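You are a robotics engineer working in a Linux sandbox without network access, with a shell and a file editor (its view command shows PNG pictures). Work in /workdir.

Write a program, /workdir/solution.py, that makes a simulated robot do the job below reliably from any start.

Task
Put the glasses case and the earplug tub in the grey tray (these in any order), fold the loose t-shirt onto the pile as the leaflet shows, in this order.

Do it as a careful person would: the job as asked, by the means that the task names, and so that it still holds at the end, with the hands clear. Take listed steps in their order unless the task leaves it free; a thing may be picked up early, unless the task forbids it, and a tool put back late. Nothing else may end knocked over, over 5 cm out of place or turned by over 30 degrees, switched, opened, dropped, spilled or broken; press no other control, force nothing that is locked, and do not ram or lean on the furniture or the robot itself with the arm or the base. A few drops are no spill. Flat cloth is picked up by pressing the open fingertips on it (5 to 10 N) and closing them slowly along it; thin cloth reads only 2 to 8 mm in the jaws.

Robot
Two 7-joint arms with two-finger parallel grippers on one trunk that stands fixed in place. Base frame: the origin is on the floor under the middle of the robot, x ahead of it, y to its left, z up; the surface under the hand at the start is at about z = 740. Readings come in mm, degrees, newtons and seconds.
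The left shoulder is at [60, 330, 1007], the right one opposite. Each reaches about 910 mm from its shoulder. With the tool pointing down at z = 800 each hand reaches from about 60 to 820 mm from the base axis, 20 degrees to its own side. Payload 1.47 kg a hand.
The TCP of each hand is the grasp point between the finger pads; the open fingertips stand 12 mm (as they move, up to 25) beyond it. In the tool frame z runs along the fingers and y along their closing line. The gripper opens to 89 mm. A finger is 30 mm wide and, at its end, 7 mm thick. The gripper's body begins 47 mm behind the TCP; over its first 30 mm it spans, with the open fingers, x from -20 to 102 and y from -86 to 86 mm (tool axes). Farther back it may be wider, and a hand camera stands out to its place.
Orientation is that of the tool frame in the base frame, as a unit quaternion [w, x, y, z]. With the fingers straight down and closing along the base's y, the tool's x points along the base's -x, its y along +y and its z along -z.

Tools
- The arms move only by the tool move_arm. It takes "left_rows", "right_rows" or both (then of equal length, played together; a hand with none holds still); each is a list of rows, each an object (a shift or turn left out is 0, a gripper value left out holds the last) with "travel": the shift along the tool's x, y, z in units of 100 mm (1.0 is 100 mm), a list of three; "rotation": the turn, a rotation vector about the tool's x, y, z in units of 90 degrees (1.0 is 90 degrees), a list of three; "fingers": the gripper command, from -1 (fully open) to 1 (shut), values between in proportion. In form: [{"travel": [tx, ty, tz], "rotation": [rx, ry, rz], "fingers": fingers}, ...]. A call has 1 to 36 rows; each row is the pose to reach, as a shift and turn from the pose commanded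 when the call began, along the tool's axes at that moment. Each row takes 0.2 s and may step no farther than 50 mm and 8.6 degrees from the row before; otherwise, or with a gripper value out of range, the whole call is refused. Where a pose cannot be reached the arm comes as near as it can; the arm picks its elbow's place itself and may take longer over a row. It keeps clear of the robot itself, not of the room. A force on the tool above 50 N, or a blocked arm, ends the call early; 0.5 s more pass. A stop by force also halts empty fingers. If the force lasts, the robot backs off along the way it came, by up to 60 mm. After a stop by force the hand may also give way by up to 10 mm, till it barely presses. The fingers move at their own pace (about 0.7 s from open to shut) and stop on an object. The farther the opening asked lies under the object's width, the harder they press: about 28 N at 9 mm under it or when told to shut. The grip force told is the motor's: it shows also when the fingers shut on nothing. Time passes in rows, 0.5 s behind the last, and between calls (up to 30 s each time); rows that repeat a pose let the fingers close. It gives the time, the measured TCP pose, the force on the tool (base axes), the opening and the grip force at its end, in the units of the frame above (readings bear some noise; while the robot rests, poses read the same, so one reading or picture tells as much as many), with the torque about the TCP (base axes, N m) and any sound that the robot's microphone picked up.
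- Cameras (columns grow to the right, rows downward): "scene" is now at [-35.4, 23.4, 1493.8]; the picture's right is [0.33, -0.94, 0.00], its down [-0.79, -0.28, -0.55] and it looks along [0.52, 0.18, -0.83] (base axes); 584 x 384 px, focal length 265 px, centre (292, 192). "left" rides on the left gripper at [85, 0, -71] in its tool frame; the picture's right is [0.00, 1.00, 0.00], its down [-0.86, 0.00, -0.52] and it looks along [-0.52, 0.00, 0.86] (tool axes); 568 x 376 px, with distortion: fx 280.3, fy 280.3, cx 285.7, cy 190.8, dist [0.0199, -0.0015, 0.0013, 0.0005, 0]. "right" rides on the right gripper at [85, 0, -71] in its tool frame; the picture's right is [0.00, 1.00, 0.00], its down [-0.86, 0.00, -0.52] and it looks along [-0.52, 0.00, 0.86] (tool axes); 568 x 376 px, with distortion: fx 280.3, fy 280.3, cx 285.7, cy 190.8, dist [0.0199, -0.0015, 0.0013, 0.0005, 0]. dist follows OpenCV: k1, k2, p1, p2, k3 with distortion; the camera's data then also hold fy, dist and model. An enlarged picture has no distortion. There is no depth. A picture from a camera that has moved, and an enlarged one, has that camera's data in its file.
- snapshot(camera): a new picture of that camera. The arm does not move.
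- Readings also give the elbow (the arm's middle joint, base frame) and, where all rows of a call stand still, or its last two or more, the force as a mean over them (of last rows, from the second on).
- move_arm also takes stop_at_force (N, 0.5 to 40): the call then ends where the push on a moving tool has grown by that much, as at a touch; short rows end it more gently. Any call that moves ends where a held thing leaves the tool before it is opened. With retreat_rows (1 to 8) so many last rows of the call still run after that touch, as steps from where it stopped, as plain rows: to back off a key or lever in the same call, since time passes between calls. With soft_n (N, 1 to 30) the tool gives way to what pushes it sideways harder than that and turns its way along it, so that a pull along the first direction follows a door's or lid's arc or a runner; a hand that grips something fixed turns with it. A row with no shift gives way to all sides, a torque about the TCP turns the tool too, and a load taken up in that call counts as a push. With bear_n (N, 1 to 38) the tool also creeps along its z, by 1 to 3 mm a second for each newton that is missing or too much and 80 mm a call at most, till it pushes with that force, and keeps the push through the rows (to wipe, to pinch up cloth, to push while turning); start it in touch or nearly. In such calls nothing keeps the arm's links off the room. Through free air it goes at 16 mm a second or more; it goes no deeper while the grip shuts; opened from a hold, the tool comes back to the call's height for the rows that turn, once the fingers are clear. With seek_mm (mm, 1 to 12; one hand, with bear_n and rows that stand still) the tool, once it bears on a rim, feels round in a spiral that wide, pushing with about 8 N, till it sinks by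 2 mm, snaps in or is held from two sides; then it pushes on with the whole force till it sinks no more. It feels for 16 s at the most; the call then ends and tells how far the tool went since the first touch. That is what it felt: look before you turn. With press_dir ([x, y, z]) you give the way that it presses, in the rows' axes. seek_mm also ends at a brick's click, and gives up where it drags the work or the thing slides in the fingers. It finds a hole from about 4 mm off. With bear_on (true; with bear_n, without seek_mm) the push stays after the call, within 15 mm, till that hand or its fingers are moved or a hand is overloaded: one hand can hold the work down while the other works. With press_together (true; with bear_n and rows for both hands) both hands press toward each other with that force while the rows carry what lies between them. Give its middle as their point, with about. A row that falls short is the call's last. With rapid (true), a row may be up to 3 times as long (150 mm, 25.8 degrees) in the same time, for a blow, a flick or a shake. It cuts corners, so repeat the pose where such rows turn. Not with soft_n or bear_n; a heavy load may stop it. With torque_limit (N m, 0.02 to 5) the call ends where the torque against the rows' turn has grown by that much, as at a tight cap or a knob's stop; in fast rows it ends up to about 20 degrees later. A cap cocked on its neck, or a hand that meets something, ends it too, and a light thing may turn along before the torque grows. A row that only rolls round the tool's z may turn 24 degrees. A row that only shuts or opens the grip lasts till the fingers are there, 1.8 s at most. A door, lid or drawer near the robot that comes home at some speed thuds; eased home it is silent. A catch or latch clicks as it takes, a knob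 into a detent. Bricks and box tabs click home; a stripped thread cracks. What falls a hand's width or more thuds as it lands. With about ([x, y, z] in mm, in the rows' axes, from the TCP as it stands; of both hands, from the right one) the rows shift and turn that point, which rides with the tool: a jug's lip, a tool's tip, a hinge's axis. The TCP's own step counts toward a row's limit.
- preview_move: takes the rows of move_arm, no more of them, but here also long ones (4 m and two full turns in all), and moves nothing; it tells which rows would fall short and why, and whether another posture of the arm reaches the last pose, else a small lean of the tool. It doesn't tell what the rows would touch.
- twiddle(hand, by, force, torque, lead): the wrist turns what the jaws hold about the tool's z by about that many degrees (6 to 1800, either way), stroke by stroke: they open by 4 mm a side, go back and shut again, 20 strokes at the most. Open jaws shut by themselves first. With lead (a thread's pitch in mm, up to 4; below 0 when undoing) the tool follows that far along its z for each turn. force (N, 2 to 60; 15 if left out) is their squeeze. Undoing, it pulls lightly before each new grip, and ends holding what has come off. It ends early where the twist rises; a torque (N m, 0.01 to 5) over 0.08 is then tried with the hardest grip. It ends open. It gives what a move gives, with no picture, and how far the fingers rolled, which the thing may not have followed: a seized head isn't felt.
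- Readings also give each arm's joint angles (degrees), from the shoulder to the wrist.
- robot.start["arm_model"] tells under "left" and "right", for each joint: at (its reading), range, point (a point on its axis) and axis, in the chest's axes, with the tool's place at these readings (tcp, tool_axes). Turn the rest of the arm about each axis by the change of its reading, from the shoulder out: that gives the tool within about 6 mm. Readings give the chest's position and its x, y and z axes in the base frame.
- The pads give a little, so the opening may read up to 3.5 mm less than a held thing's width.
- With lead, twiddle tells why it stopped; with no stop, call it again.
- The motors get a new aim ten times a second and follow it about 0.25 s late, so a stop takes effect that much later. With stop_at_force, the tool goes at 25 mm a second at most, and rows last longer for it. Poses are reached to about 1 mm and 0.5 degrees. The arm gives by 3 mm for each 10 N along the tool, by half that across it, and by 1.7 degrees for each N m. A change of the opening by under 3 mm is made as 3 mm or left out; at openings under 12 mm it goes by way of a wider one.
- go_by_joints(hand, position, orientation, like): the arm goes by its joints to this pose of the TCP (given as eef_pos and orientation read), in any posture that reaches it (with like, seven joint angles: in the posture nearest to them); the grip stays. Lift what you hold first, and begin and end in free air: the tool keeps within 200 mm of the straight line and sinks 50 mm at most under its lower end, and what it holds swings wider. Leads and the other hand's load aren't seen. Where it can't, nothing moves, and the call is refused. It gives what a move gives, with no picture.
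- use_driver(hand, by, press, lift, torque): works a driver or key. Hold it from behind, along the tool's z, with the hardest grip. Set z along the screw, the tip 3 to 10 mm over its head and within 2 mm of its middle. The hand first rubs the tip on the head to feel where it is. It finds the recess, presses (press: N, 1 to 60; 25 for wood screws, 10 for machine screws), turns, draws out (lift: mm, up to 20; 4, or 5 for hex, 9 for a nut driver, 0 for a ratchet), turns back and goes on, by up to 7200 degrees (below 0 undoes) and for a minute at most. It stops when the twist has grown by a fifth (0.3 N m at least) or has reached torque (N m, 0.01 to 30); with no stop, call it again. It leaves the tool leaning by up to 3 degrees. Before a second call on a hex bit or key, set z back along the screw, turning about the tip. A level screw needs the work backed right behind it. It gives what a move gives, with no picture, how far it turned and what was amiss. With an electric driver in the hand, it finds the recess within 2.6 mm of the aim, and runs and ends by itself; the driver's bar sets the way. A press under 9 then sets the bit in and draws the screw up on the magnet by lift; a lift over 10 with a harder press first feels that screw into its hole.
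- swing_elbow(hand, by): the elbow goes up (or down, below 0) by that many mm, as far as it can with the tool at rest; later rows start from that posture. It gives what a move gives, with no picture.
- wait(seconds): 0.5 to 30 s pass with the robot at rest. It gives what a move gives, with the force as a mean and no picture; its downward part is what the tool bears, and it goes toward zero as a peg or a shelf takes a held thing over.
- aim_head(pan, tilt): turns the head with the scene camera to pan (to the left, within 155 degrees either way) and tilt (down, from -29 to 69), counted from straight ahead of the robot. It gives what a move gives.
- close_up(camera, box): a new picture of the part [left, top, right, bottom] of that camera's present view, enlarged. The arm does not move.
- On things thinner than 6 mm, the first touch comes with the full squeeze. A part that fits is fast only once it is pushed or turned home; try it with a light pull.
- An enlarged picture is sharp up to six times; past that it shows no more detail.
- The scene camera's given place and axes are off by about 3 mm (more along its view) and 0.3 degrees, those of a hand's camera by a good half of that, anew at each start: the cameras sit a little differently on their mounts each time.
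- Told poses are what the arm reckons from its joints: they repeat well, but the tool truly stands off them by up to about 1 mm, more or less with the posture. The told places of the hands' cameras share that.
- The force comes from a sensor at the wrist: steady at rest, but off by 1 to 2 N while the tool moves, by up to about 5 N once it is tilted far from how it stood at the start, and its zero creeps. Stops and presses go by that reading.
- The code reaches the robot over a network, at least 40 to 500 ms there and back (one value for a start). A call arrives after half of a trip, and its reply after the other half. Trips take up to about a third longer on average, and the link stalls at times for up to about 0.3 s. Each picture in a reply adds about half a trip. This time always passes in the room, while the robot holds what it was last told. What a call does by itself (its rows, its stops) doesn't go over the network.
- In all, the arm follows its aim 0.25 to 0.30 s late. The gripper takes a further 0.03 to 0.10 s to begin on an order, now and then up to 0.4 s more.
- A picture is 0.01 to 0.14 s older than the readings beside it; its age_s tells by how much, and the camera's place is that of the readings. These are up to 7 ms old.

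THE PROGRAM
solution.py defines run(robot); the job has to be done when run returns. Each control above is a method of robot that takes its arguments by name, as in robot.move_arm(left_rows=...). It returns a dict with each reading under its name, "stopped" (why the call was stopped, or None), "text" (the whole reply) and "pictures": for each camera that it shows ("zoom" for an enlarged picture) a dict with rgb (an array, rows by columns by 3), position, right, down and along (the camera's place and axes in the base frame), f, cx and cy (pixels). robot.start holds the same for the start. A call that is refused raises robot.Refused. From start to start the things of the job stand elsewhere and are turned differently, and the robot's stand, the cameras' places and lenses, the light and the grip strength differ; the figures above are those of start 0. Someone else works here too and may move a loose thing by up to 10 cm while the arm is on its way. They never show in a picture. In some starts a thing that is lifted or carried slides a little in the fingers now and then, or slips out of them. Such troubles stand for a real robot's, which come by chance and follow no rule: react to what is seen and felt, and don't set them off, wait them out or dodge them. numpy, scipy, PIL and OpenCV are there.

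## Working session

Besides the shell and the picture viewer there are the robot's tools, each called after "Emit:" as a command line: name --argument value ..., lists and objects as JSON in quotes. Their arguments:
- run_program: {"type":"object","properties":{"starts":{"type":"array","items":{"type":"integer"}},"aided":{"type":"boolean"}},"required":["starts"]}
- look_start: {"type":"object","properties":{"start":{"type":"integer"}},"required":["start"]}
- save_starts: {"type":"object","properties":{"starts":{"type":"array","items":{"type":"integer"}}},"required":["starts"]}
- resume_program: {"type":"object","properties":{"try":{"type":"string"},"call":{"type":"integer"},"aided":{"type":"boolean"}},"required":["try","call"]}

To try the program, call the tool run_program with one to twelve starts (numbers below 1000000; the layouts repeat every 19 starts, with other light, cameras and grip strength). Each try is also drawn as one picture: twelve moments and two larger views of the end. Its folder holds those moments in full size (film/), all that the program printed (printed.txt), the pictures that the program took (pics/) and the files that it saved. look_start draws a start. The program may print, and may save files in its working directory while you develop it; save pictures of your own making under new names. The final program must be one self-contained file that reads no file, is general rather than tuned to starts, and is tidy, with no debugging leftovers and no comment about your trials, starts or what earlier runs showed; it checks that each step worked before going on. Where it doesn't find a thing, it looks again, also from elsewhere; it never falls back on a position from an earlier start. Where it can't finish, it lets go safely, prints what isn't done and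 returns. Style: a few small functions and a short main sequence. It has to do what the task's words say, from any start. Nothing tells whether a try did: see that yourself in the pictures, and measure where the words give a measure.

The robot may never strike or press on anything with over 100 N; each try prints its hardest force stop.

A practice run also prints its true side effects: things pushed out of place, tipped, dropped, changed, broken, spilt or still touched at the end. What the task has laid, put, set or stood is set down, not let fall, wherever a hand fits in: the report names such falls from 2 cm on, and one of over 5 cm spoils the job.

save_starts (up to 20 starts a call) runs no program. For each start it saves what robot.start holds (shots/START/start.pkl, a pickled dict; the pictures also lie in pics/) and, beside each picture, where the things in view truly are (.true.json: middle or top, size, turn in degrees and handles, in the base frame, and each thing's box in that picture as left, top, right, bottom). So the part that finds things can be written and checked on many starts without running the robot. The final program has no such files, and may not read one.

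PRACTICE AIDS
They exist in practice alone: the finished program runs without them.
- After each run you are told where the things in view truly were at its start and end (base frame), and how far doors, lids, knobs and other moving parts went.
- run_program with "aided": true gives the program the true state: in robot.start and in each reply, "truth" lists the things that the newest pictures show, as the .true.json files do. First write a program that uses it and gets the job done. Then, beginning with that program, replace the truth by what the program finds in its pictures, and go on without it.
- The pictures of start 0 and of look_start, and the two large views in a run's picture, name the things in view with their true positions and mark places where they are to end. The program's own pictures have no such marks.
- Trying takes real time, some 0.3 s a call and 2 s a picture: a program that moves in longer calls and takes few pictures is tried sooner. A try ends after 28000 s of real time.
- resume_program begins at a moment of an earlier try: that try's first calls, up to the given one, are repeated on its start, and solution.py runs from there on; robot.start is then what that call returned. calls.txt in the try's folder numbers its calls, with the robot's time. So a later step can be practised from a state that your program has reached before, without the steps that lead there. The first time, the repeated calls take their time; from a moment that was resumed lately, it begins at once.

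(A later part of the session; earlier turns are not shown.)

View /tmp/a.png

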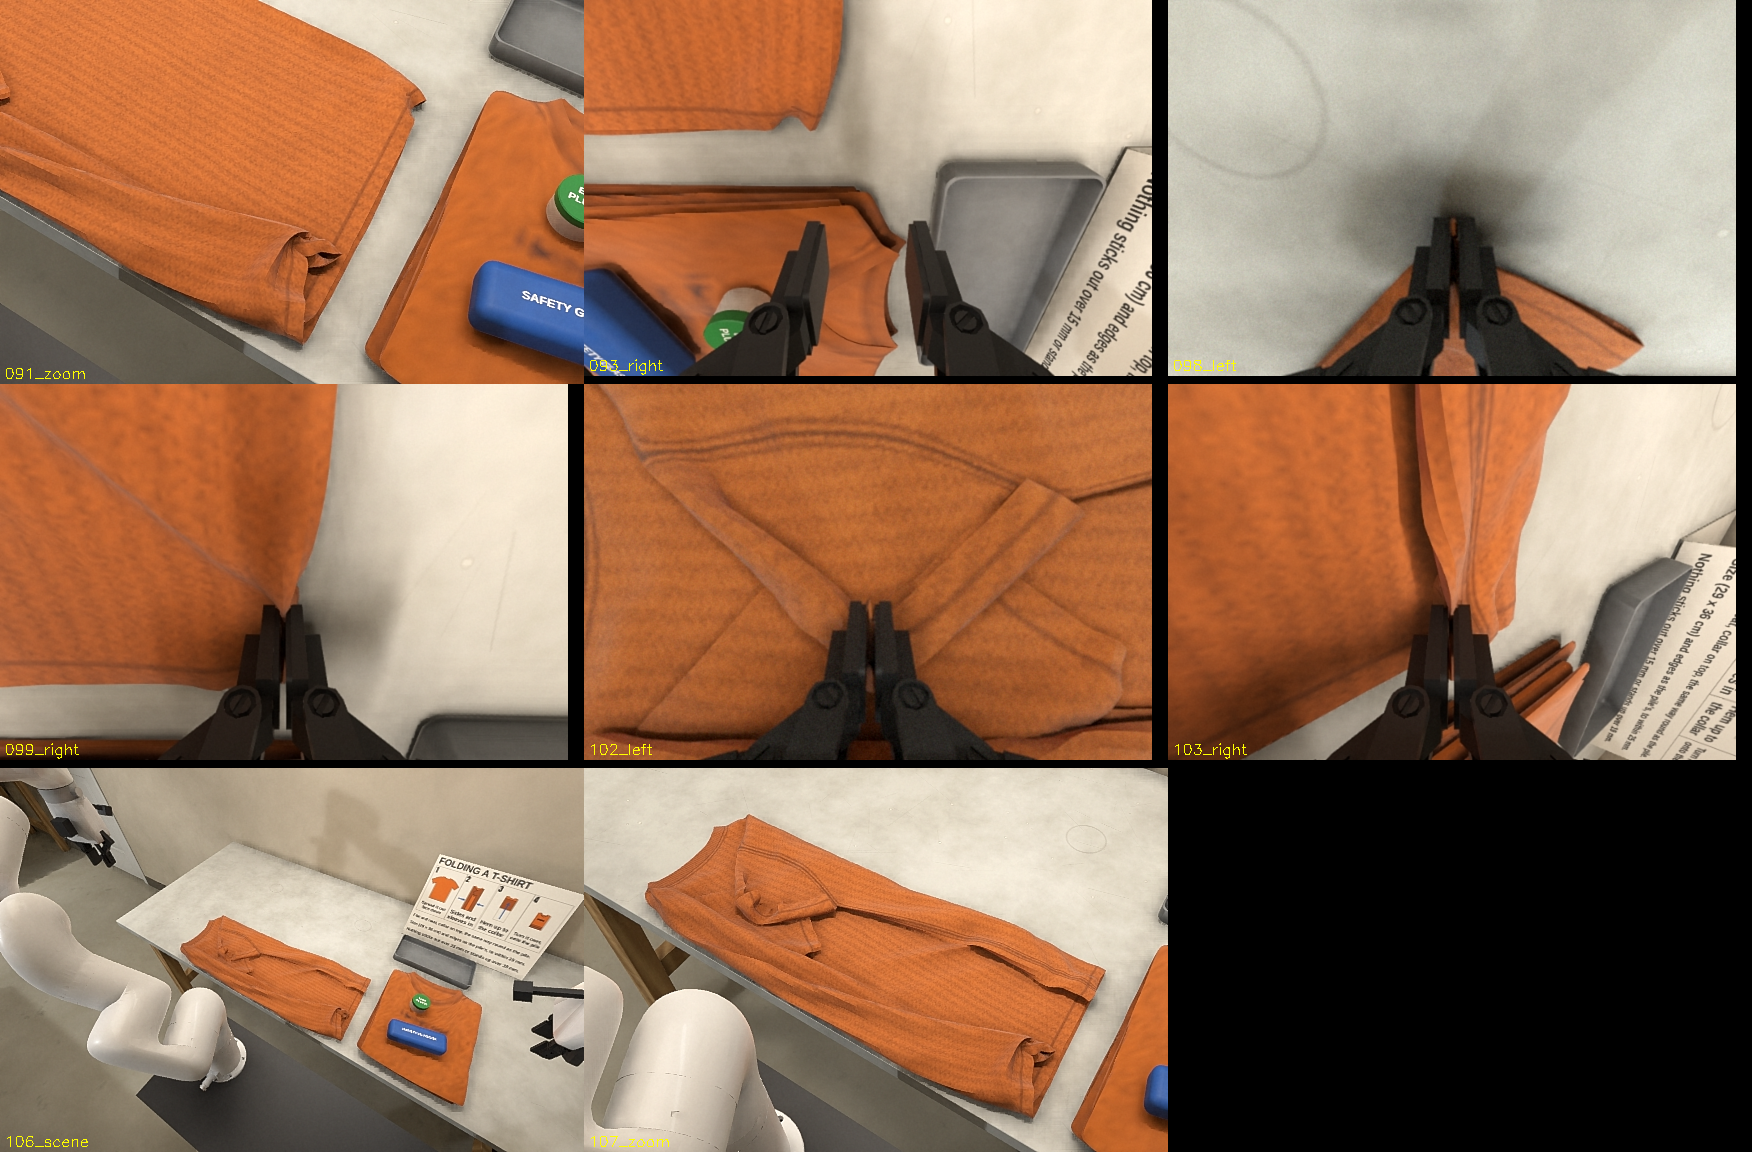

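View /tmp/b.png

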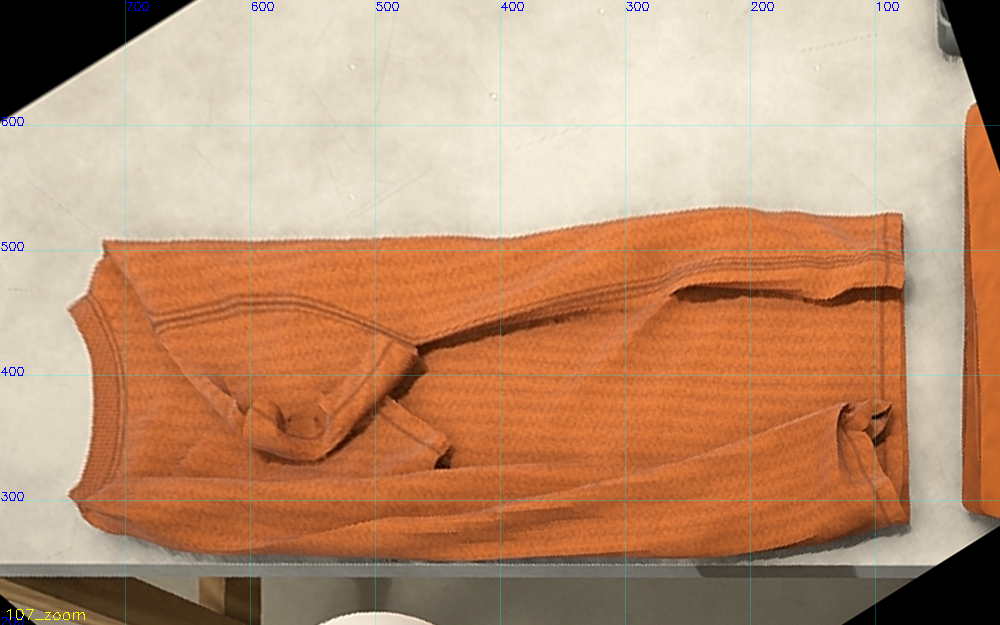

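```bash
cd /workdir; ls; ls dev runs; cat dev/lib0.py
```

```text
dev
pics
runs
shots
solution.py
start0
dev:
kin.py
lib0.py
pics.py
tops.py
vis.py

runs:
002_start0
003_start0
004_start0
005_start0
006_start0
007_start0
008_start0
009_start0
010_start0
011_start0
012_start0
013_start0
import numpy as np, cv2, pickle, time
from scipy.spatial.transform import Rotation as Rot, Slerp
HANDS=("left","right")
def down(yaw=0.0, pitch=0.0, roll=0.0):
    return Rot.from_euler("z",yaw,degrees=True)*Rot.from_euler("y",pitch,degrees=True)*Rot.from_euler("x",roll,degrees=True)*Rot.from_quat([0,1,0,0])
class Rig:
    def __init__(s, robot):
        s.robot=robot; s.last=robot.start; s.grip={h:(-1.0 if robot.start[h+"_gripper_width"]>60 else 1.0) for h in HANDS}
    def pose(s,h):
        w,x,y,z=s.last[h+"_orientation"]
        return np.array(s.last[h+"_eef_pos"],float), Rot.from_quat([x,y,z,w])
    def play(s, paths, **kw):
        n=max(len(p) for p in paths.values()); paths={h:p+[p[-1]]*(n-len(p)) for h,p in paths.items()}
        i=0; again=0
        while i<n:
            args={}; j=min(n,i+36)
            for h,p in paths.items():
                p0,R0=s.pose(h); rows=[]
                for q,R,g in p[i:j]:
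                    rows.append({"travel":(R0.inv().apply(q-p0)/100).tolist(),"rotation":((R0.inv()*R).as_rotvec(degrees=True)/90).tolist(),"fingers":float(g)})
                    s.grip[h]=g
                args[h+"_rows"]=rows
            s.last=s.robot.move_arm(**args,**kw)
            odd=[l for l in s.last["text"].split("\n") if not l.startswith(("t:","left_","right_","chest","head","left joints allow","right joints allow"))]
            if odd: print("   NOTE",odd)
            if s.last["stopped"]: print("STOPPED",s.last["stopped"]); break
            if "out of reach" in s.last["text"]: print(s.last["text"]); raise RuntimeError('reach')
            miss=[sum(np.linalg.norm(s.pose(h)[0]-p[k][0]) for h,p in paths.items()) for k in range(i,j)]
            if miss[-1]>25 and "bear_n" not in kw and "stop_at_force" not in kw and again<2 and min(miss)<miss[-1]-10:
                i+=int(np.argmin(miss)); again+=1; print("   cut short; on from row",i)
            else: i=j
        return s.last
    def go(s, step=40, turn=7.5, grip=None, kw={}, **goals):
        paths={}; n=1
        for h,(q,R) in goals.items():
            p0,R0=s.pose(h)
            n=max(n,int(np.ceil(np.linalg.norm(np.array(q)-p0)/step)),int(np.ceil(np.degrees((R0.inv()*R).magnitude())/turn)))
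        for h,(q,R) in goals.items():
            p0,R0=s.pose(h); rv=(R0.inv()*R).as_rotvec(); g=s.grip[h] if grip is None else grip
            paths[h]=[(p0+(np.array(q)-p0)*k/n,R0*Rot.from_rotvec(rv*k/n),g) for k in range(1,n+1)]
        return s.play(paths,**kw)
def fing(w): return 1-2*w/89.0
def brief(a,tag=""):
    s=f"[{tag}] t={a['t']} rt={time.time()-T0:.0f} "
    for h in HANDS: s+=f"| {h[0]} {a[h+'_eef_pos']} F{a[h+'_force']} w{a[h+'_gripper_width']} g{a[h+'_gripper_force']} "
    print(s, a["stopped"] or "")
def shirt(a):
    t=a.get("truth") or []
    if isinstance(t,dict): t=t.get("things",t)
    for x in t:
        if "own_corners" in x: print("   shirt",{k:v for k,v in x.items() if k in("own_corners","neck","top_z","lies_open")}); return x
def pinch(r, w=45, force=7, z=772, rows=3, **at):
    r.go(grip=fing(w),**{h:([p[0],p[1],z+60],R) for h,(p,R) in at.items()})
    r.go(**{h:([p[0],p[1],z],R) for h,(p,R) in at.items()})
    brief(r.last,"above")
    r.play({h:[(*r.pose(h),fing(w))]*8 for h in at},bear_n=force); brief(r.last,"bear")
    r.play({h:[(*r.pose(h),g) for g in list(np.linspace(fing(w),1,rows))+[1,1]] for h in at},bear_n=force); brief(r.last,"shut")
def look(r,cam="scene"):
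    a=r.robot.snapshot(camera=cam); shirt(a); return a["pictures"][cam]
T0=time.time()
def resume(robot):
    r=Rig(robot); r.last=robot.wait(seconds=0.5)
    for h in HANDS: r.grip[h]=1 if r.last[h+"_gripper_width"]<25 else fing(r.last[h+"_gripper_width"])
    return r
def via(r,h,pts,step=35,turn=7.5,g=None):
    p,R=r.pose(h); out=[]; g=r.grip[h] if g is None else g
    for q,S in pts:
        q=np.array(q,float); rv=(R.inv()*S).as_rotvec()
        n=max(1,int(np.ceil(np.linalg.norm(q-p)/step)),int(np.ceil(np.degrees(np.linalg.norm(rv))/turn)))
        out+=[(p+(q-p)*k/n,R*Rot.from_rotvec(rv*k/n),g) for k in range(1,n+1)]; p,R=q,S
    return out
def both(r,pts,step=35,turn=7.5,**kw):
    cur={h:r.pose(h) for h in HANDS}; out={h:[] for h in HANDS}
    for goal in pts:
        goal=dict(zip(HANDS,[(np.array(q,float),S) for q,S in goal]))
        n=max(max(1,int(np.ceil(np.linalg.norm(goal[h][0]-cur[h][0])/step)),int(np.ceil(np.degrees((cur[h][1].inv()*goal[h][1]).magnitude())/turn))) for h in HANDS)
        for h in HANDS:
            p,R=cur[h]; q,S=goal[h]; rv=(R.inv()*S).as_rotvec()
            out[h]+=[(p+(q-p)*k/n,R*Rot.from_rotvec(rv*k/n),r.grip[h]) for k in range(1,n+1)]
        cur=goal
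    return r.play(out,**kw)
def lean(yaw,tilt,az):
    a=np.radians(az); return Rot.from_rotvec(np.radians(tilt)*np.array([np.sin(a),-np.cos(a),0]))*down(yaw)
def tipped(x,y,z,R):
    "pose whose shut fingertips are at x,y,z"
    return (np.array([x,y,z])-24*R.apply([0,0,1]),R)
def pinch2(r, w=45, force=7, z=748, rows=3, **at):
    paths={}
    for h,(p,R) in at.items():
        edge=9*np.linalg.norm(R.apply([0,0,1])[:2])
        paths[h]=via(r,h,[tipped(p[0],p[1],z+70,R),tipped(p[0],p[1],z+edge,R)],step=45,g=fing(w))
    r.play(paths); brief(r.last,"above")
    r.play({h:[(*r.pose(h),fing(w))]*5 for h in at},bear_n=force); brief(r.last,"bear")
    r.play({h:[(*r.pose(h),g) for g in np.linspace(fing(w),1,rows+1)[1:]] for h in at},bear_n=force); brief(r.last,"shut")
def span(r): 
    s=shirt(r.robot.snapshot(camera="scene")); c=np.array(s["own_corners"]); n=np.array(s["neck"])
    print("   hemA-neck",np.linalg.norm(c[0]-n).round(),"hemB-neck",np.linalg.norm(c[1]-n).round(),"hemA-slA",np.linalg.norm(c[0]-c[3]).round(),"hem",np.linalg.norm(c[0]-c[1]).round(),"span",np.linalg.norm(c[2]-c[3]).round())
T=lambda t,az=0,yaw=180: lean(yaw,t,az)
def pinch3(r, w=45, force=7, z=748, steps=5, **at):
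    paths={}
    for h,(p,R) in at.items():
        edge=9*np.linalg.norm(R.apply([0,0,1])[:2])
        paths[h]=via(r,h,[tipped(p[0],p[1],z+70,R),tipped(p[0],p[1],z+edge,R)],step=45,g=fing(w))
    r.play(paths); brief(r.last,"above")
    r.play({h:[(*r.pose(h),fing(w))]*5 for h in at},bear_n=force); brief(r.last,"bear")
    r.play({h:[(*r.pose(h),g) for g in np.linspace(fing(w),1,steps+1)[1:]] for h in at}); brief(r.last,"shut")
def drape(total,h,mu=0.35):
    s=np.linspace(0,total-1,400); a=mu*(total-s)
    return np.interp(h,np.sqrt(a*a+s*s)-a,total-s+a*np.arcsinh(s/a))
def proj(c,P):
    d=np.asarray(P,float)-c['position']; z=d@c['along']
    return np.stack([c['cx']+c['f']*(d@c['right'])/z,c['cy']+c['f']*(d@c['down'])/z],-1)
def zoom(r,cam,x,y,z=745):
    uv=proj(cam,[[a,b,z] for a in x for b in y]); lo=uv.min(0).clip(0,[583,383]); hi=uv.max(0).clip(0,[583,383])
    a=r.robot.close_up(camera="scene",box=[int(lo[0]),int(lo[1]),int(hi[0]),int(hi[1])]); return a["pictures"]["zoom"]
```

```bash
cd /workdir; cat dev/vis.py dev/pics.py dev/tops.py dev/kin.py; for r in 002 003 004 005 007 009 012 013; do echo "=== $r"; sed -n '/^def run/,$p' runs/${r}_start0/solution.py; done
```

```text
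import numpy as np, cv2, json
from PIL import Image
def load(p):
    p=p.replace('.png','')
    d=json.load(open(p+'.json')); d={k:(np.array(v) if isinstance(v,list) else v) for k,v in d.items()}
    d['rgb']=np.array(Image.open(p+'.png').convert('RGB')); return d
def project(c,P):
    d=np.asarray(P,float)-c['position']; z=d@c['along']; z=np.where(z>1,z,np.nan)
    x=d@c['right']/z; y=d@c['down']/z
    if 'dist' in c:
        k1,k2,p1,p2,k3=c['dist']; r2=x*x+y*y; r2=np.where(r2<4,r2,np.nan); s=1+k1*r2+k2*r2*r2+k3*r2**3
        x,y=x*s+2*p1*x*y+p2*(r2+2*x*x), y*s+p1*(r2+2*y*y)+2*p2*x*y
    return np.stack([c['cx']+c['f']*x,c['cy']+c.get('fy',c['f'])*y],-1)
def top(c,z=740,x=(100,1200),y=(-900,1300),s=2.0,grid=True):
    X,Y=np.meshgrid(np.arange(x[1],x[0],-s),np.arange(y[1],y[0],-s),indexing='ij')
    uv=np.nan_to_num(project(c,np.stack([X,Y,np.full_like(X,z)],-1)),nan=-10).astype(np.float32)-0.5
    im=cv2.remap(c['rgb'],uv[...,0],uv[...,1],cv2.INTER_CUBIC)
    if grid:
        o=im.copy()
        for gx in range(int(np.ceil(x[0]/100))*100,int(x[1]),100):
            r=int((x[1]-gx)/s); cv2.line(o,(0,r),(im.shape[1],r),(0,255,255),1)
        for gy in range(int(np.ceil(y[0]/100))*100,int(y[1]),100):
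            r=int((y[1]-gy)/s); cv2.line(o,(r,0),(r,im.shape[0]),(0,255,255),1)
        im=cv2.addWeighted(im,0.75,o,0.25,0)
        for gx in range(int(np.ceil(x[0]/100))*100,int(x[1]),100):
            cv2.putText(im,str(gx),(0,int((x[1]-gx)/s)),0,0.4,(0,0,255),1)
        for gy in range(int(np.ceil(y[0]/100))*100,int(y[1]),100):
            cv2.putText(im,str(gy),(int((y[1]-gy)/s),10),0,0.4,(0,0,255),1)
    return im
def sheet(ims,cols,path,labels=None):
    h=max(i.shape[0] for i in ims); w=max(i.shape[1] for i in ims); rows=-(-len(ims)//cols)
    S=np.zeros((rows*h,cols*w,3),np.uint8)
    for k,i in enumerate(ims):
        i=np.ascontiguousarray(i).copy()
        if labels: cv2.putText(i,str(labels[k]),(4,i.shape[0]-6),0,0.5,(255,255,0),1)
        S[k//cols*h:k//cols*h+i.shape[0],k%cols*w:k%cols*w+i.shape[1]]=i
    Image.fromarray(S).save(path)
import sys,glob; sys.path.insert(0,'/workdir/dev')
from vis import *
run=sys.argv[1]; p=glob.glob(f'/workdir/runs/{run}*')[0]+'/pics/'
names=sorted(f.split('/')[-1][:-4] for f in glob.glob(p+'*.png'))
sel=[n for n in names if not n.startswith('000')]
if len(sys.argv)>2: sel=eval('sel['+sys.argv[2]+']')
print(sel)
cols=2 if len(sel)<=4 else 3
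sheet([load(p+n)['rgb'] for n in sel],cols,'/tmp/a.png',sel)
import sys,glob; sys.path.insert(0,'/workdir/dev')
from vis import *
run=sys.argv[1]; p=glob.glob(f'/workdir/runs/{run}*')[0]+'/pics/'
names=sorted(f.split('/')[-1][:-4] for f in glob.glob(p+'*.png'))
sel=[n for n in names if not n.startswith('000')]
sel=eval('sel['+sys.argv[2]+']'); sel=[sel] if isinstance(sel,str) else sel
box=eval(sys.argv[3]) if len(sys.argv)>3 else (150,950,-100,900,742,1.25)
print(sel)
ims=[top(load(p+n),z=box[4],x=box[:2],y=box[2:4],s=box[5]) for n in sel]
sheet(ims,min(len(ims),max(1,1800//ims[0].shape[1])),'/tmp/b.png',sel)
import numpy as np, pickle
from scipy.spatial.transform import Rotation as Rot
S=pickle.load(open('/workdir/shots/0/start.pkl','rb'))
def rod(a,t):
    K=np.array([[0,-a[2],a[1]],[a[2],0,-a[0]],[-a[1],a[0],0]]); return np.eye(3)+np.sin(t)*K+(1-np.cos(t))*K@K
class Arm:
    def __init__(s,h):
        m=S['arm_model'][h]; s.at=np.array(m['at']); s.rng=np.array(m['range']); s.pt=np.array(m['point'])+[0,0,1007]; s.ax=np.array(m['axis']); s.ax/=np.linalg.norm(s.ax,axis=1)[:,None]
        s.tcp=np.array(m['tcp'])+[0,0,1007]; s.R=np.array(m['tool_axes']).T
    def fk(s,q):
        R=np.eye(3); t=np.zeros(3); P=[];A=[]
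        for i in range(7):
            P.append(R@s.pt[i]+t); A.append(R@s.ax[i])
            r=rod(s.ax[i],np.radians(q[i]-s.at[i])); t=R@(s.pt[i]-r@s.pt[i])+t; R=R@r
        return R@s.tcp+t,R@s.R,np.array(P),np.array(A)
    def ik(s,p,R,q=None,it=80):
        q=s.at.copy() if q is None else np.array(q,float); R=R.as_matrix()
        for _ in range(it):
            x,r,P,A=s.fk(q); e=np.r_[p-x,300*Rot.from_matrix(R@r.T).as_rotvec()]
            if np.linalg.norm(e)<0.5: break
            J=np.r_[np.cross(A,x-P).T,300*A.T]; n=np.linalg.norm(e); e=e*min(1,80/n)
            W=np.ones(7)
            for _ in range(3):
                dq=np.degrees(W*((J*W).T@np.linalg.solve((J*W)@(J*W).T+100*np.eye(6),e)))
                bad=((q+dq<s.rng[:,0])|(q+dq>s.rng[:,1]))&(W>0)
                if not bad.any(): break
                W[bad]=0
            q=np.clip(q+dq,s.rng[:,0],s.rng[:,1])
        return q,0
    def solve(s,p,R,q=None):
        q,_=s.ik(np.array(p,float),R,q) if True else None
        x,r,_,_=s.fk(q); return q,np.linalg.norm(np.r_[p-x,300*Rot.from_matrix(R.as_matrix()@r.T).as_rotvec()])
=== 002
def run(robot):
    r=Rig(robot)
    t=time.time()
    a=r.go(left=([430,300,1150],down()),right=([520,-80,1050],down(0,-35)))
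    print(a["text"], list(a["pictures"]), time.time()-t)
    a=robot.snapshot(camera="right"); print(a["text"]); print(time.time()-t)
    a=robot.close_up(camera="right",box=[100,60,470,376]); print(a["text"])
    a=robot.snapshot(camera="left")
    a=r.go(left=([300,600,1150],down()),right=([300,-500,1100],down()))
    print(a["text"])
    a=robot.aim_head(pan=5,tilt=55); print(a["text"])
    a=robot.snapshot(camera="scene")
    a=robot.close_up(camera="scene",box=[290,20,450,160]); print(a["text"])
    a=robot.close_up(camera="scene",box=[100,100,300,240]); print(a["text"]); print(a["pictures"]["zoom"]["rgb"].shape,{k:v for k,v in a["pictures"]["zoom"].items() if k!="rgb"})
    print(time.time()-t)
=== 003
def run(robot):
    r=Rig(robot)
    print(robot.start["truth"])
    r.go(left=([370,490,900],down()),right=([300,-400,1100],down())); brief(r.last)
    pinch(r,left=([372,488],down()))
    look(r)
    r.go(left=([372,488,900],down()),step=25); brief(r.last,"lift")
    look(r); look(r,"left")
    r.go(left=([480,400,1200],down()),step=35); brief(r.last,"lift")
    look(r)
    r.go(left=([480,330,1350],down(0,-45)),step=35); brief(r.last,"lift")
    look(r)
    r.go(left=([560,330,1650],down(0,-90)),step=35); brief(r.last,"lift"); print(r.last["text"])
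    robot.aim_head(pan=25,tilt=25)
    look(r)
=== 004
def run(robot):
    r=Rig(robot); r.last=robot.wait(seconds=0.5); r.grip["left"]=1; r.grip["right"]=-1
    r.go(left=([520,120,1650],down(-20,-90)),right=([330,-120,1060],down(20,-45)),step=25); brief(r.last)
    r.last=robot.wait(seconds=1.0)
    robot.aim_head(pan=10,tilt=28)
    look(r); look(r,"right")
    r.go(right=([360,60,1040],down(20,-60)),step=40); brief(r.last); print(r.last["text"])
    look(r); look(r,"right")
=== 005
def run(robot):
    r=resume(robot)
    both(r,[[([520,160,1600],down(-10,-90)),([330,-200,1050],down(0))]],step=45); brief(r.last)
    r.play({"left":via(r,"left",[([520,200,1465],down(0,-80)),([520,560,1150],down(0,-30))])}); brief(r.last)
    robot.aim_head(pan=22,tilt=52)
    a=robot.snapshot(camera="scene"); s=shirt(a)
    tip=np.array(s["own_corners"][1][:2])
    pinch(r,right=(tip+[0,25],down(-90)))
    look(r)
    both(r,[[([560,700,1220],down(0,-45)),([560,50,1000],lean(-90,20,30))],[([600,720,1240],down(0,-60)),([640,40,1240],lean(-90,60,30))]]); brief(r.last)
    robot.aim_head(pan=28,tilt=40)
    look(r)
=== 007
def run(robot):
    r=resume(robot)
    p,R=r.pose("left")
    r.play({"left":via(r,"left",[(p,R*Rot.from_euler("z",-90,degrees=True))],turn=22)})
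    both(r,[[([620,720,1230],lean(90,60,20)),([640,30,1230],lean(-90,60,30))]],step=45); brief(r.last)
    look(r)
    both(r,[[([700,730,1180],lean(90,60,20)),([720,30,1180],lean(-90,60,30))],[([420,730,900],lean(90,20,20)),([420,30,900],lean(-90,20,30))],[([300,760,800],down(90)),([300,70,800],down(-90))]],step=40); brief(r.last)
    r.play({h:[(*r.pose(h),-0.5)]*3 for h in HANDS}); brief(r.last)
    both(r,[[([300,760,900],down(90)),([300,70,900],down(-90))],[([250,850,1100],down(120)),([350,-250,1050],down(-90))]],step=45); brief(r.last)
    robot.aim_head(pan=35,tilt=52)
    look(r)
=== 009
def run(robot):
    r=resume(robot)
    both(r,[[([690,340,900],down(120)),([330,0,950],down(-200))]],step=48,turn=8.4); brief(r.last)
    pinch2(r,z=752,left=([710,325],down(120)),right=([300,85],down(-240)))
    look(r,"left"); look(r,"right")
    T=lambda t,az=0,yaw=180: lean(yaw,t,az)
    both(r,[[tipped(680,400,1000,T(20,0,140)),tipped(400,90,900,T(10,0,140))],
            [tipped(720,555,1440,T(80,10)),tipped(690,90,1320,T(80,20))]],step=45); brief(r.last)
    robot.aim_head(pan=28,tilt=35)
    look(r)
    both(r,[[tipped(800,555,1425,T(85,10)),tipped(770,90,1310,T(85,25))],
            [tipped(690,555,1310,T(60,10)),tipped(700,90,1200,T(60,20))],
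            [tipped(420,555,1070,T(20)),tipped(420,90,955,T(20))],
            [tipped(215,555,905,T(0)),tipped(235,90,800,T(0))]],step=40); brief(r.last)
    robot.aim_head(pan=32,tilt=52)
    look(r); look(r,"left"); look(r,"right")
=== 012
def run(robot):
    r=resume(robot); brief(r.last)
    r.play({"left":[(*r.pose("left"),-0.3)]}); brief(r.last)
    r.play({"left":via(r,"left",[([300,760,900],down(90)),([500,700,950],down(160)),([660,560,900],down(231))],step=48,turn=8.4)})
    pinch3(r,z=750,left=([675,552],down(231)))
    look(r,"left"); look(r,"right")
    xf=275
    both(r,[[tipped(620,630,950,T(10,0,245)),tipped(420,95,950,T(10,0,-90))],
            [tipped(690,705,1270,T(60,20,270)),tipped(690,105,1355,T(70,20,-90))]],step=45); brief(r.last)
    robot.aim_head(pan=28,tilt=40)
    span(r)
    pts=[[tipped(790,705,1255,T(70,25,270)),tipped(760,105,1340,T(80,25,-90))]]
    for h in (430,330,230,130,50):
        x=xf+503-drape(503,h); t=25+45*h/500
        pts.append([tipped(x,705,740+h,T(t,10,270)),tipped(min(x,760)-60*(1-h/503),105,740+h+80*h/503+20,T(t,10,-90))])
    pts.append([tipped(xf,705,765,T(25,0,270)),tipped(xf-70,100,795,T(10,0,-90))])
    both(r,pts,step=40); brief(r.last)
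    robot.aim_head(pan=32,tilt=52)
    span(r)
    r.play({"right":via(r,"right",[tipped(xf-20,105,825,T(0,0,-90)),tipped(xf+40,105,815,T(-10,0,-90)),tipped(xf+75,100,770,T(-20,0,-90))],step=30)}); brief(r.last)
    span(r); look(r,"left"); look(r,"right")
    r.play({h:[(*r.pose(h),0.2)] for h in HANDS}); brief(r.last)
    both(r,[[([xf-30,730,880],T(25,0,270)),([xf+100,90,900],down(-90))],[([250,850,1100],down(240)),([350,-250,1050],down(-90))]],step=48); brief(r.last)
    span(r)
=== 013
def run(robot):
    r=resume(robot); cam=look(r)
    zoom(r,cam,(250,620),(50,250))
    both(r,[[([690,570,900],down(180)),([600,60,880],down(-90))]],step=48,turn=8.4)
    look(r,"right")
    pinch3(r,z=748,w=40,steps=4,left=([715,562],down(180)),right=([578,112],down(-90)))
    look(r,"left"); look(r,"right")
    xf=535; pts=[]
    for a in np.radians([30,60,90,120,150,180]):
        t=35*a/np.pi
        pts.append([tipped(xf+180*np.cos(a),562,742+120*np.sin(a)+22*a/np.pi,T(t,0,180)),tipped(xf+43*np.cos(a)-15*a/np.pi,108,742+50*np.sin(a)+22*a/np.pi,T(t,0,-90))])
    both(r,pts,step=40); brief(r.last)
    look(r,"left"); look(r,"right")
    r.play({h:[(*r.pose(h),0.2)] for h in HANDS}); brief(r.last)
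    both(r,[[([300,562,880],T(35,0,180)),([450,100,880],T(20,0,-90))],[([250,850,1100],down(200)),([350,-250,1050],down(-90))]],step=48); brief(r.last)
    span(r); zoom(r,cam,(250,620),(50,780))
```

```bash
cd /workdir; python3 dev/tops.py 013 -1 "(150,950,-350,900,742,1.25)"; python3 dev/pics.py 013 ":"; cat runs/013_start0/printed.txt; ls runs/013_start0/pics; cat shots/0/pics/000_scene.true.json | head -c 5000
```

```text
['107_zoom']
['088_scene', '090_scene', '091_zoom', '093_right', '098_left', '099_right', '102_left', '103_right', '106_scene', '107_zoom']
   shirt {'top_z': 780.0, 'own_corners': [[550.0, 89.0, 742.0], [346.0, 86.0, 755.0], [416.0, 577.0, 752.0], [719.0, 580.0, 742.0]], 'lies_open': 0.69, 'neck': [378.0, 734.0, 742.0]}
   shirt {'top_z': 780.0, 'own_corners': [[550.0, 89.0, 742.0], [346.0, 86.0, 755.0], [416.0, 577.0, 752.0], [719.0, 580.0, 742.0]], 'lies_open': 0.69, 'neck': [378.0, 734.0, 742.0]}
[above] t=122.8 rt=253 | l [716.3, 562.4, 772.5] F[-0.2, -0.1, 0.2] w40.3 g0.1 | r [577.6, 112.7, 772.0] F[0.0, 0.3, -0.4] w39.7 g0.0  
[bear] t=124.6 rt=261 | l [716.5, 562.9, 766.4] F[-1.3, -0.7, 7.3] w40.3 g0.5 | r [578.7, 113.2, 766.5] F[-1.7, -1.2, 7.1] w40.0 g1.2  
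[shut] t=127.7 rt=277 | l [716.7, 562.3, 766.9] F[0.4, -0.4, 7.0] w3.5 g28.1 | r [578.8, 114.1, 767.3] F[-1.2, 0.8, 7.6] w1.9 g25.5  
   shirt {'top_z': 781.0, 'own_corners': [[572.0, 89.0, 741.0], [360.0, 89.0, 755.0], [417.0, 576.0, 752.0], [720.0, 564.0, 741.0]], 'lies_open': 0.68, 'neck': [381.0, 733.0, 742.0]}
   shirt {'top_z': 781.0, 'own_corners': [[572.0, 89.0, 741.0], [360.0, 89.0, 755.0], [417.0, 576.0, 752.0], [720.0, 564.0, 741.0]], 'lies_open': 0.68, 'neck': [381.0, 733.0, 742.0]}
[] t=132.2 rt=304 | l [340.2, 561.4, 781.3] F[-0.1, 0.5, 0.2] w3.5 g27.5 | r [461.8, 106.2, 777.1] F[-1.7, -0.9, -1.5] w1.9 g24.7  
   shirt {'top_z': 781.0, 'own_corners': [[491.0, 75.0, 761.0], [359.0, 89.0, 755.0], [418.0, 578.0, 745.0], [358.0, 564.0, 762.0]], 'lies_open': 0.49, 'neck': [380.0, 733.0, 742.0]}
   shirt {'top_z': 781.0, 'own_corners': [[491.0, 76.0, 761.0], [359.0, 89.0, 755.0], [418.0, 578.0, 745.0], [358.0, 564.0, 761.0]], 'lies_open': 0.49, 'neck': [380.0, 733.0, 742.0]}
[] t=135.0 rt=322 | l [340.1, 561.5, 780.2] F[-0.6, 0.5, -0.5] w35.2 g0.1 | r [461.1, 106.0, 777.4] F[-1.6, -1.2, -0.9] w34.9 g0.0  
[] t=138.1 rt=331 | l [249.6, 851.2, 1099.5] F[0.2, 0.0, -0.3] w35.5 g0.1 | r [350.9, -251.2, 1049.4] F[0.0, 0.3, -0.1] w35.2 g0.1  
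   shirt {'top_z': 782.0, 'own_corners': [[484.0, 77.0, 756.0], [359.0, 89.0, 755.0], [418.0, 578.0, 745.0], [345.0, 583.0, 778.0]], 'lies_open': 0.49, 'neck': [380.0, 733.0, 742.0]}
   hemA-neck 664.0 hemB-neck 644.0 hemA-slA 525.0 hem 126.0 span 80.0
088_scene.json
088_scene.png
090_scene.json
090_scene.png
091_zoom.json
091_zoom.png
093_right.json
093_right.png
098_left.json
098_left.png
099_right.json
099_right.png
102_left.json
102_left.png
103_right.json
103_right.png
106_scene.json
106_scene.png
107_zoom.json
107_zoom.png
{"time_s": 0.0, "things": [{"name": "glasses case", "centre": [378.0, -100.0, 799.0], "size": [148.0, 53.0, 40.0], "yaw": -78.0, "tilt": 0, "foot_top_z": [779.0, 819.0], "box": [353, 211, 407, 236]}, {"name": "grey tray inside", "top": [718.0, -80.0, 744.0], "size": [248.0, 108.0], "yaw": -90.0}, {"name": "earplug tub", "centre": [488.0, -80.0, 796.0], "size": [50.0, 50.0, 34.0], "yaw": -90.0, "tilt": 0, "foot_top_z": [779.0, 813.0], "box": [369, 183, 388, 201]}, {"name": "orange work t-shirt", "centre": [486.0, 316.0, 761.0], "corners": [[323.0, 498.0, 751.0], [512.0, 91.0, 768.0], [566.0, 92.0, 774.0], [564.0, 488.0, 742.0]], "top_z": 815.0, "own_corners": [[383.0, 340.0, 761.0], [433.0, 302.0, 759.0], [383.0, 331.0, 741.0], [348.0, 510.0, 741.0]], "lies_open": 0.25, "neck": [558.0, 447.0, 741.0], "box": [196, 136, 334, 198]}, {"name": "folded work t-shirt", "centre": [452.0, -114.0, 769.0], "size": [286.0, 372.0, 20.0], "yaw": -89.0, "tilt": 0, "foot_top_z": [760.0, 779.0], "box": [331, 163, 433, 275]}, {"name": "folded work t-shirt", "centre": [469.0, -109.0, 749.0], "size": [286.0, 372.0, 20.0], "yaw": -91.0, "tilt": 0, "foot_top_z": [736.0, 762.0], "box": [327, 171, 419, 276]}]}
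```

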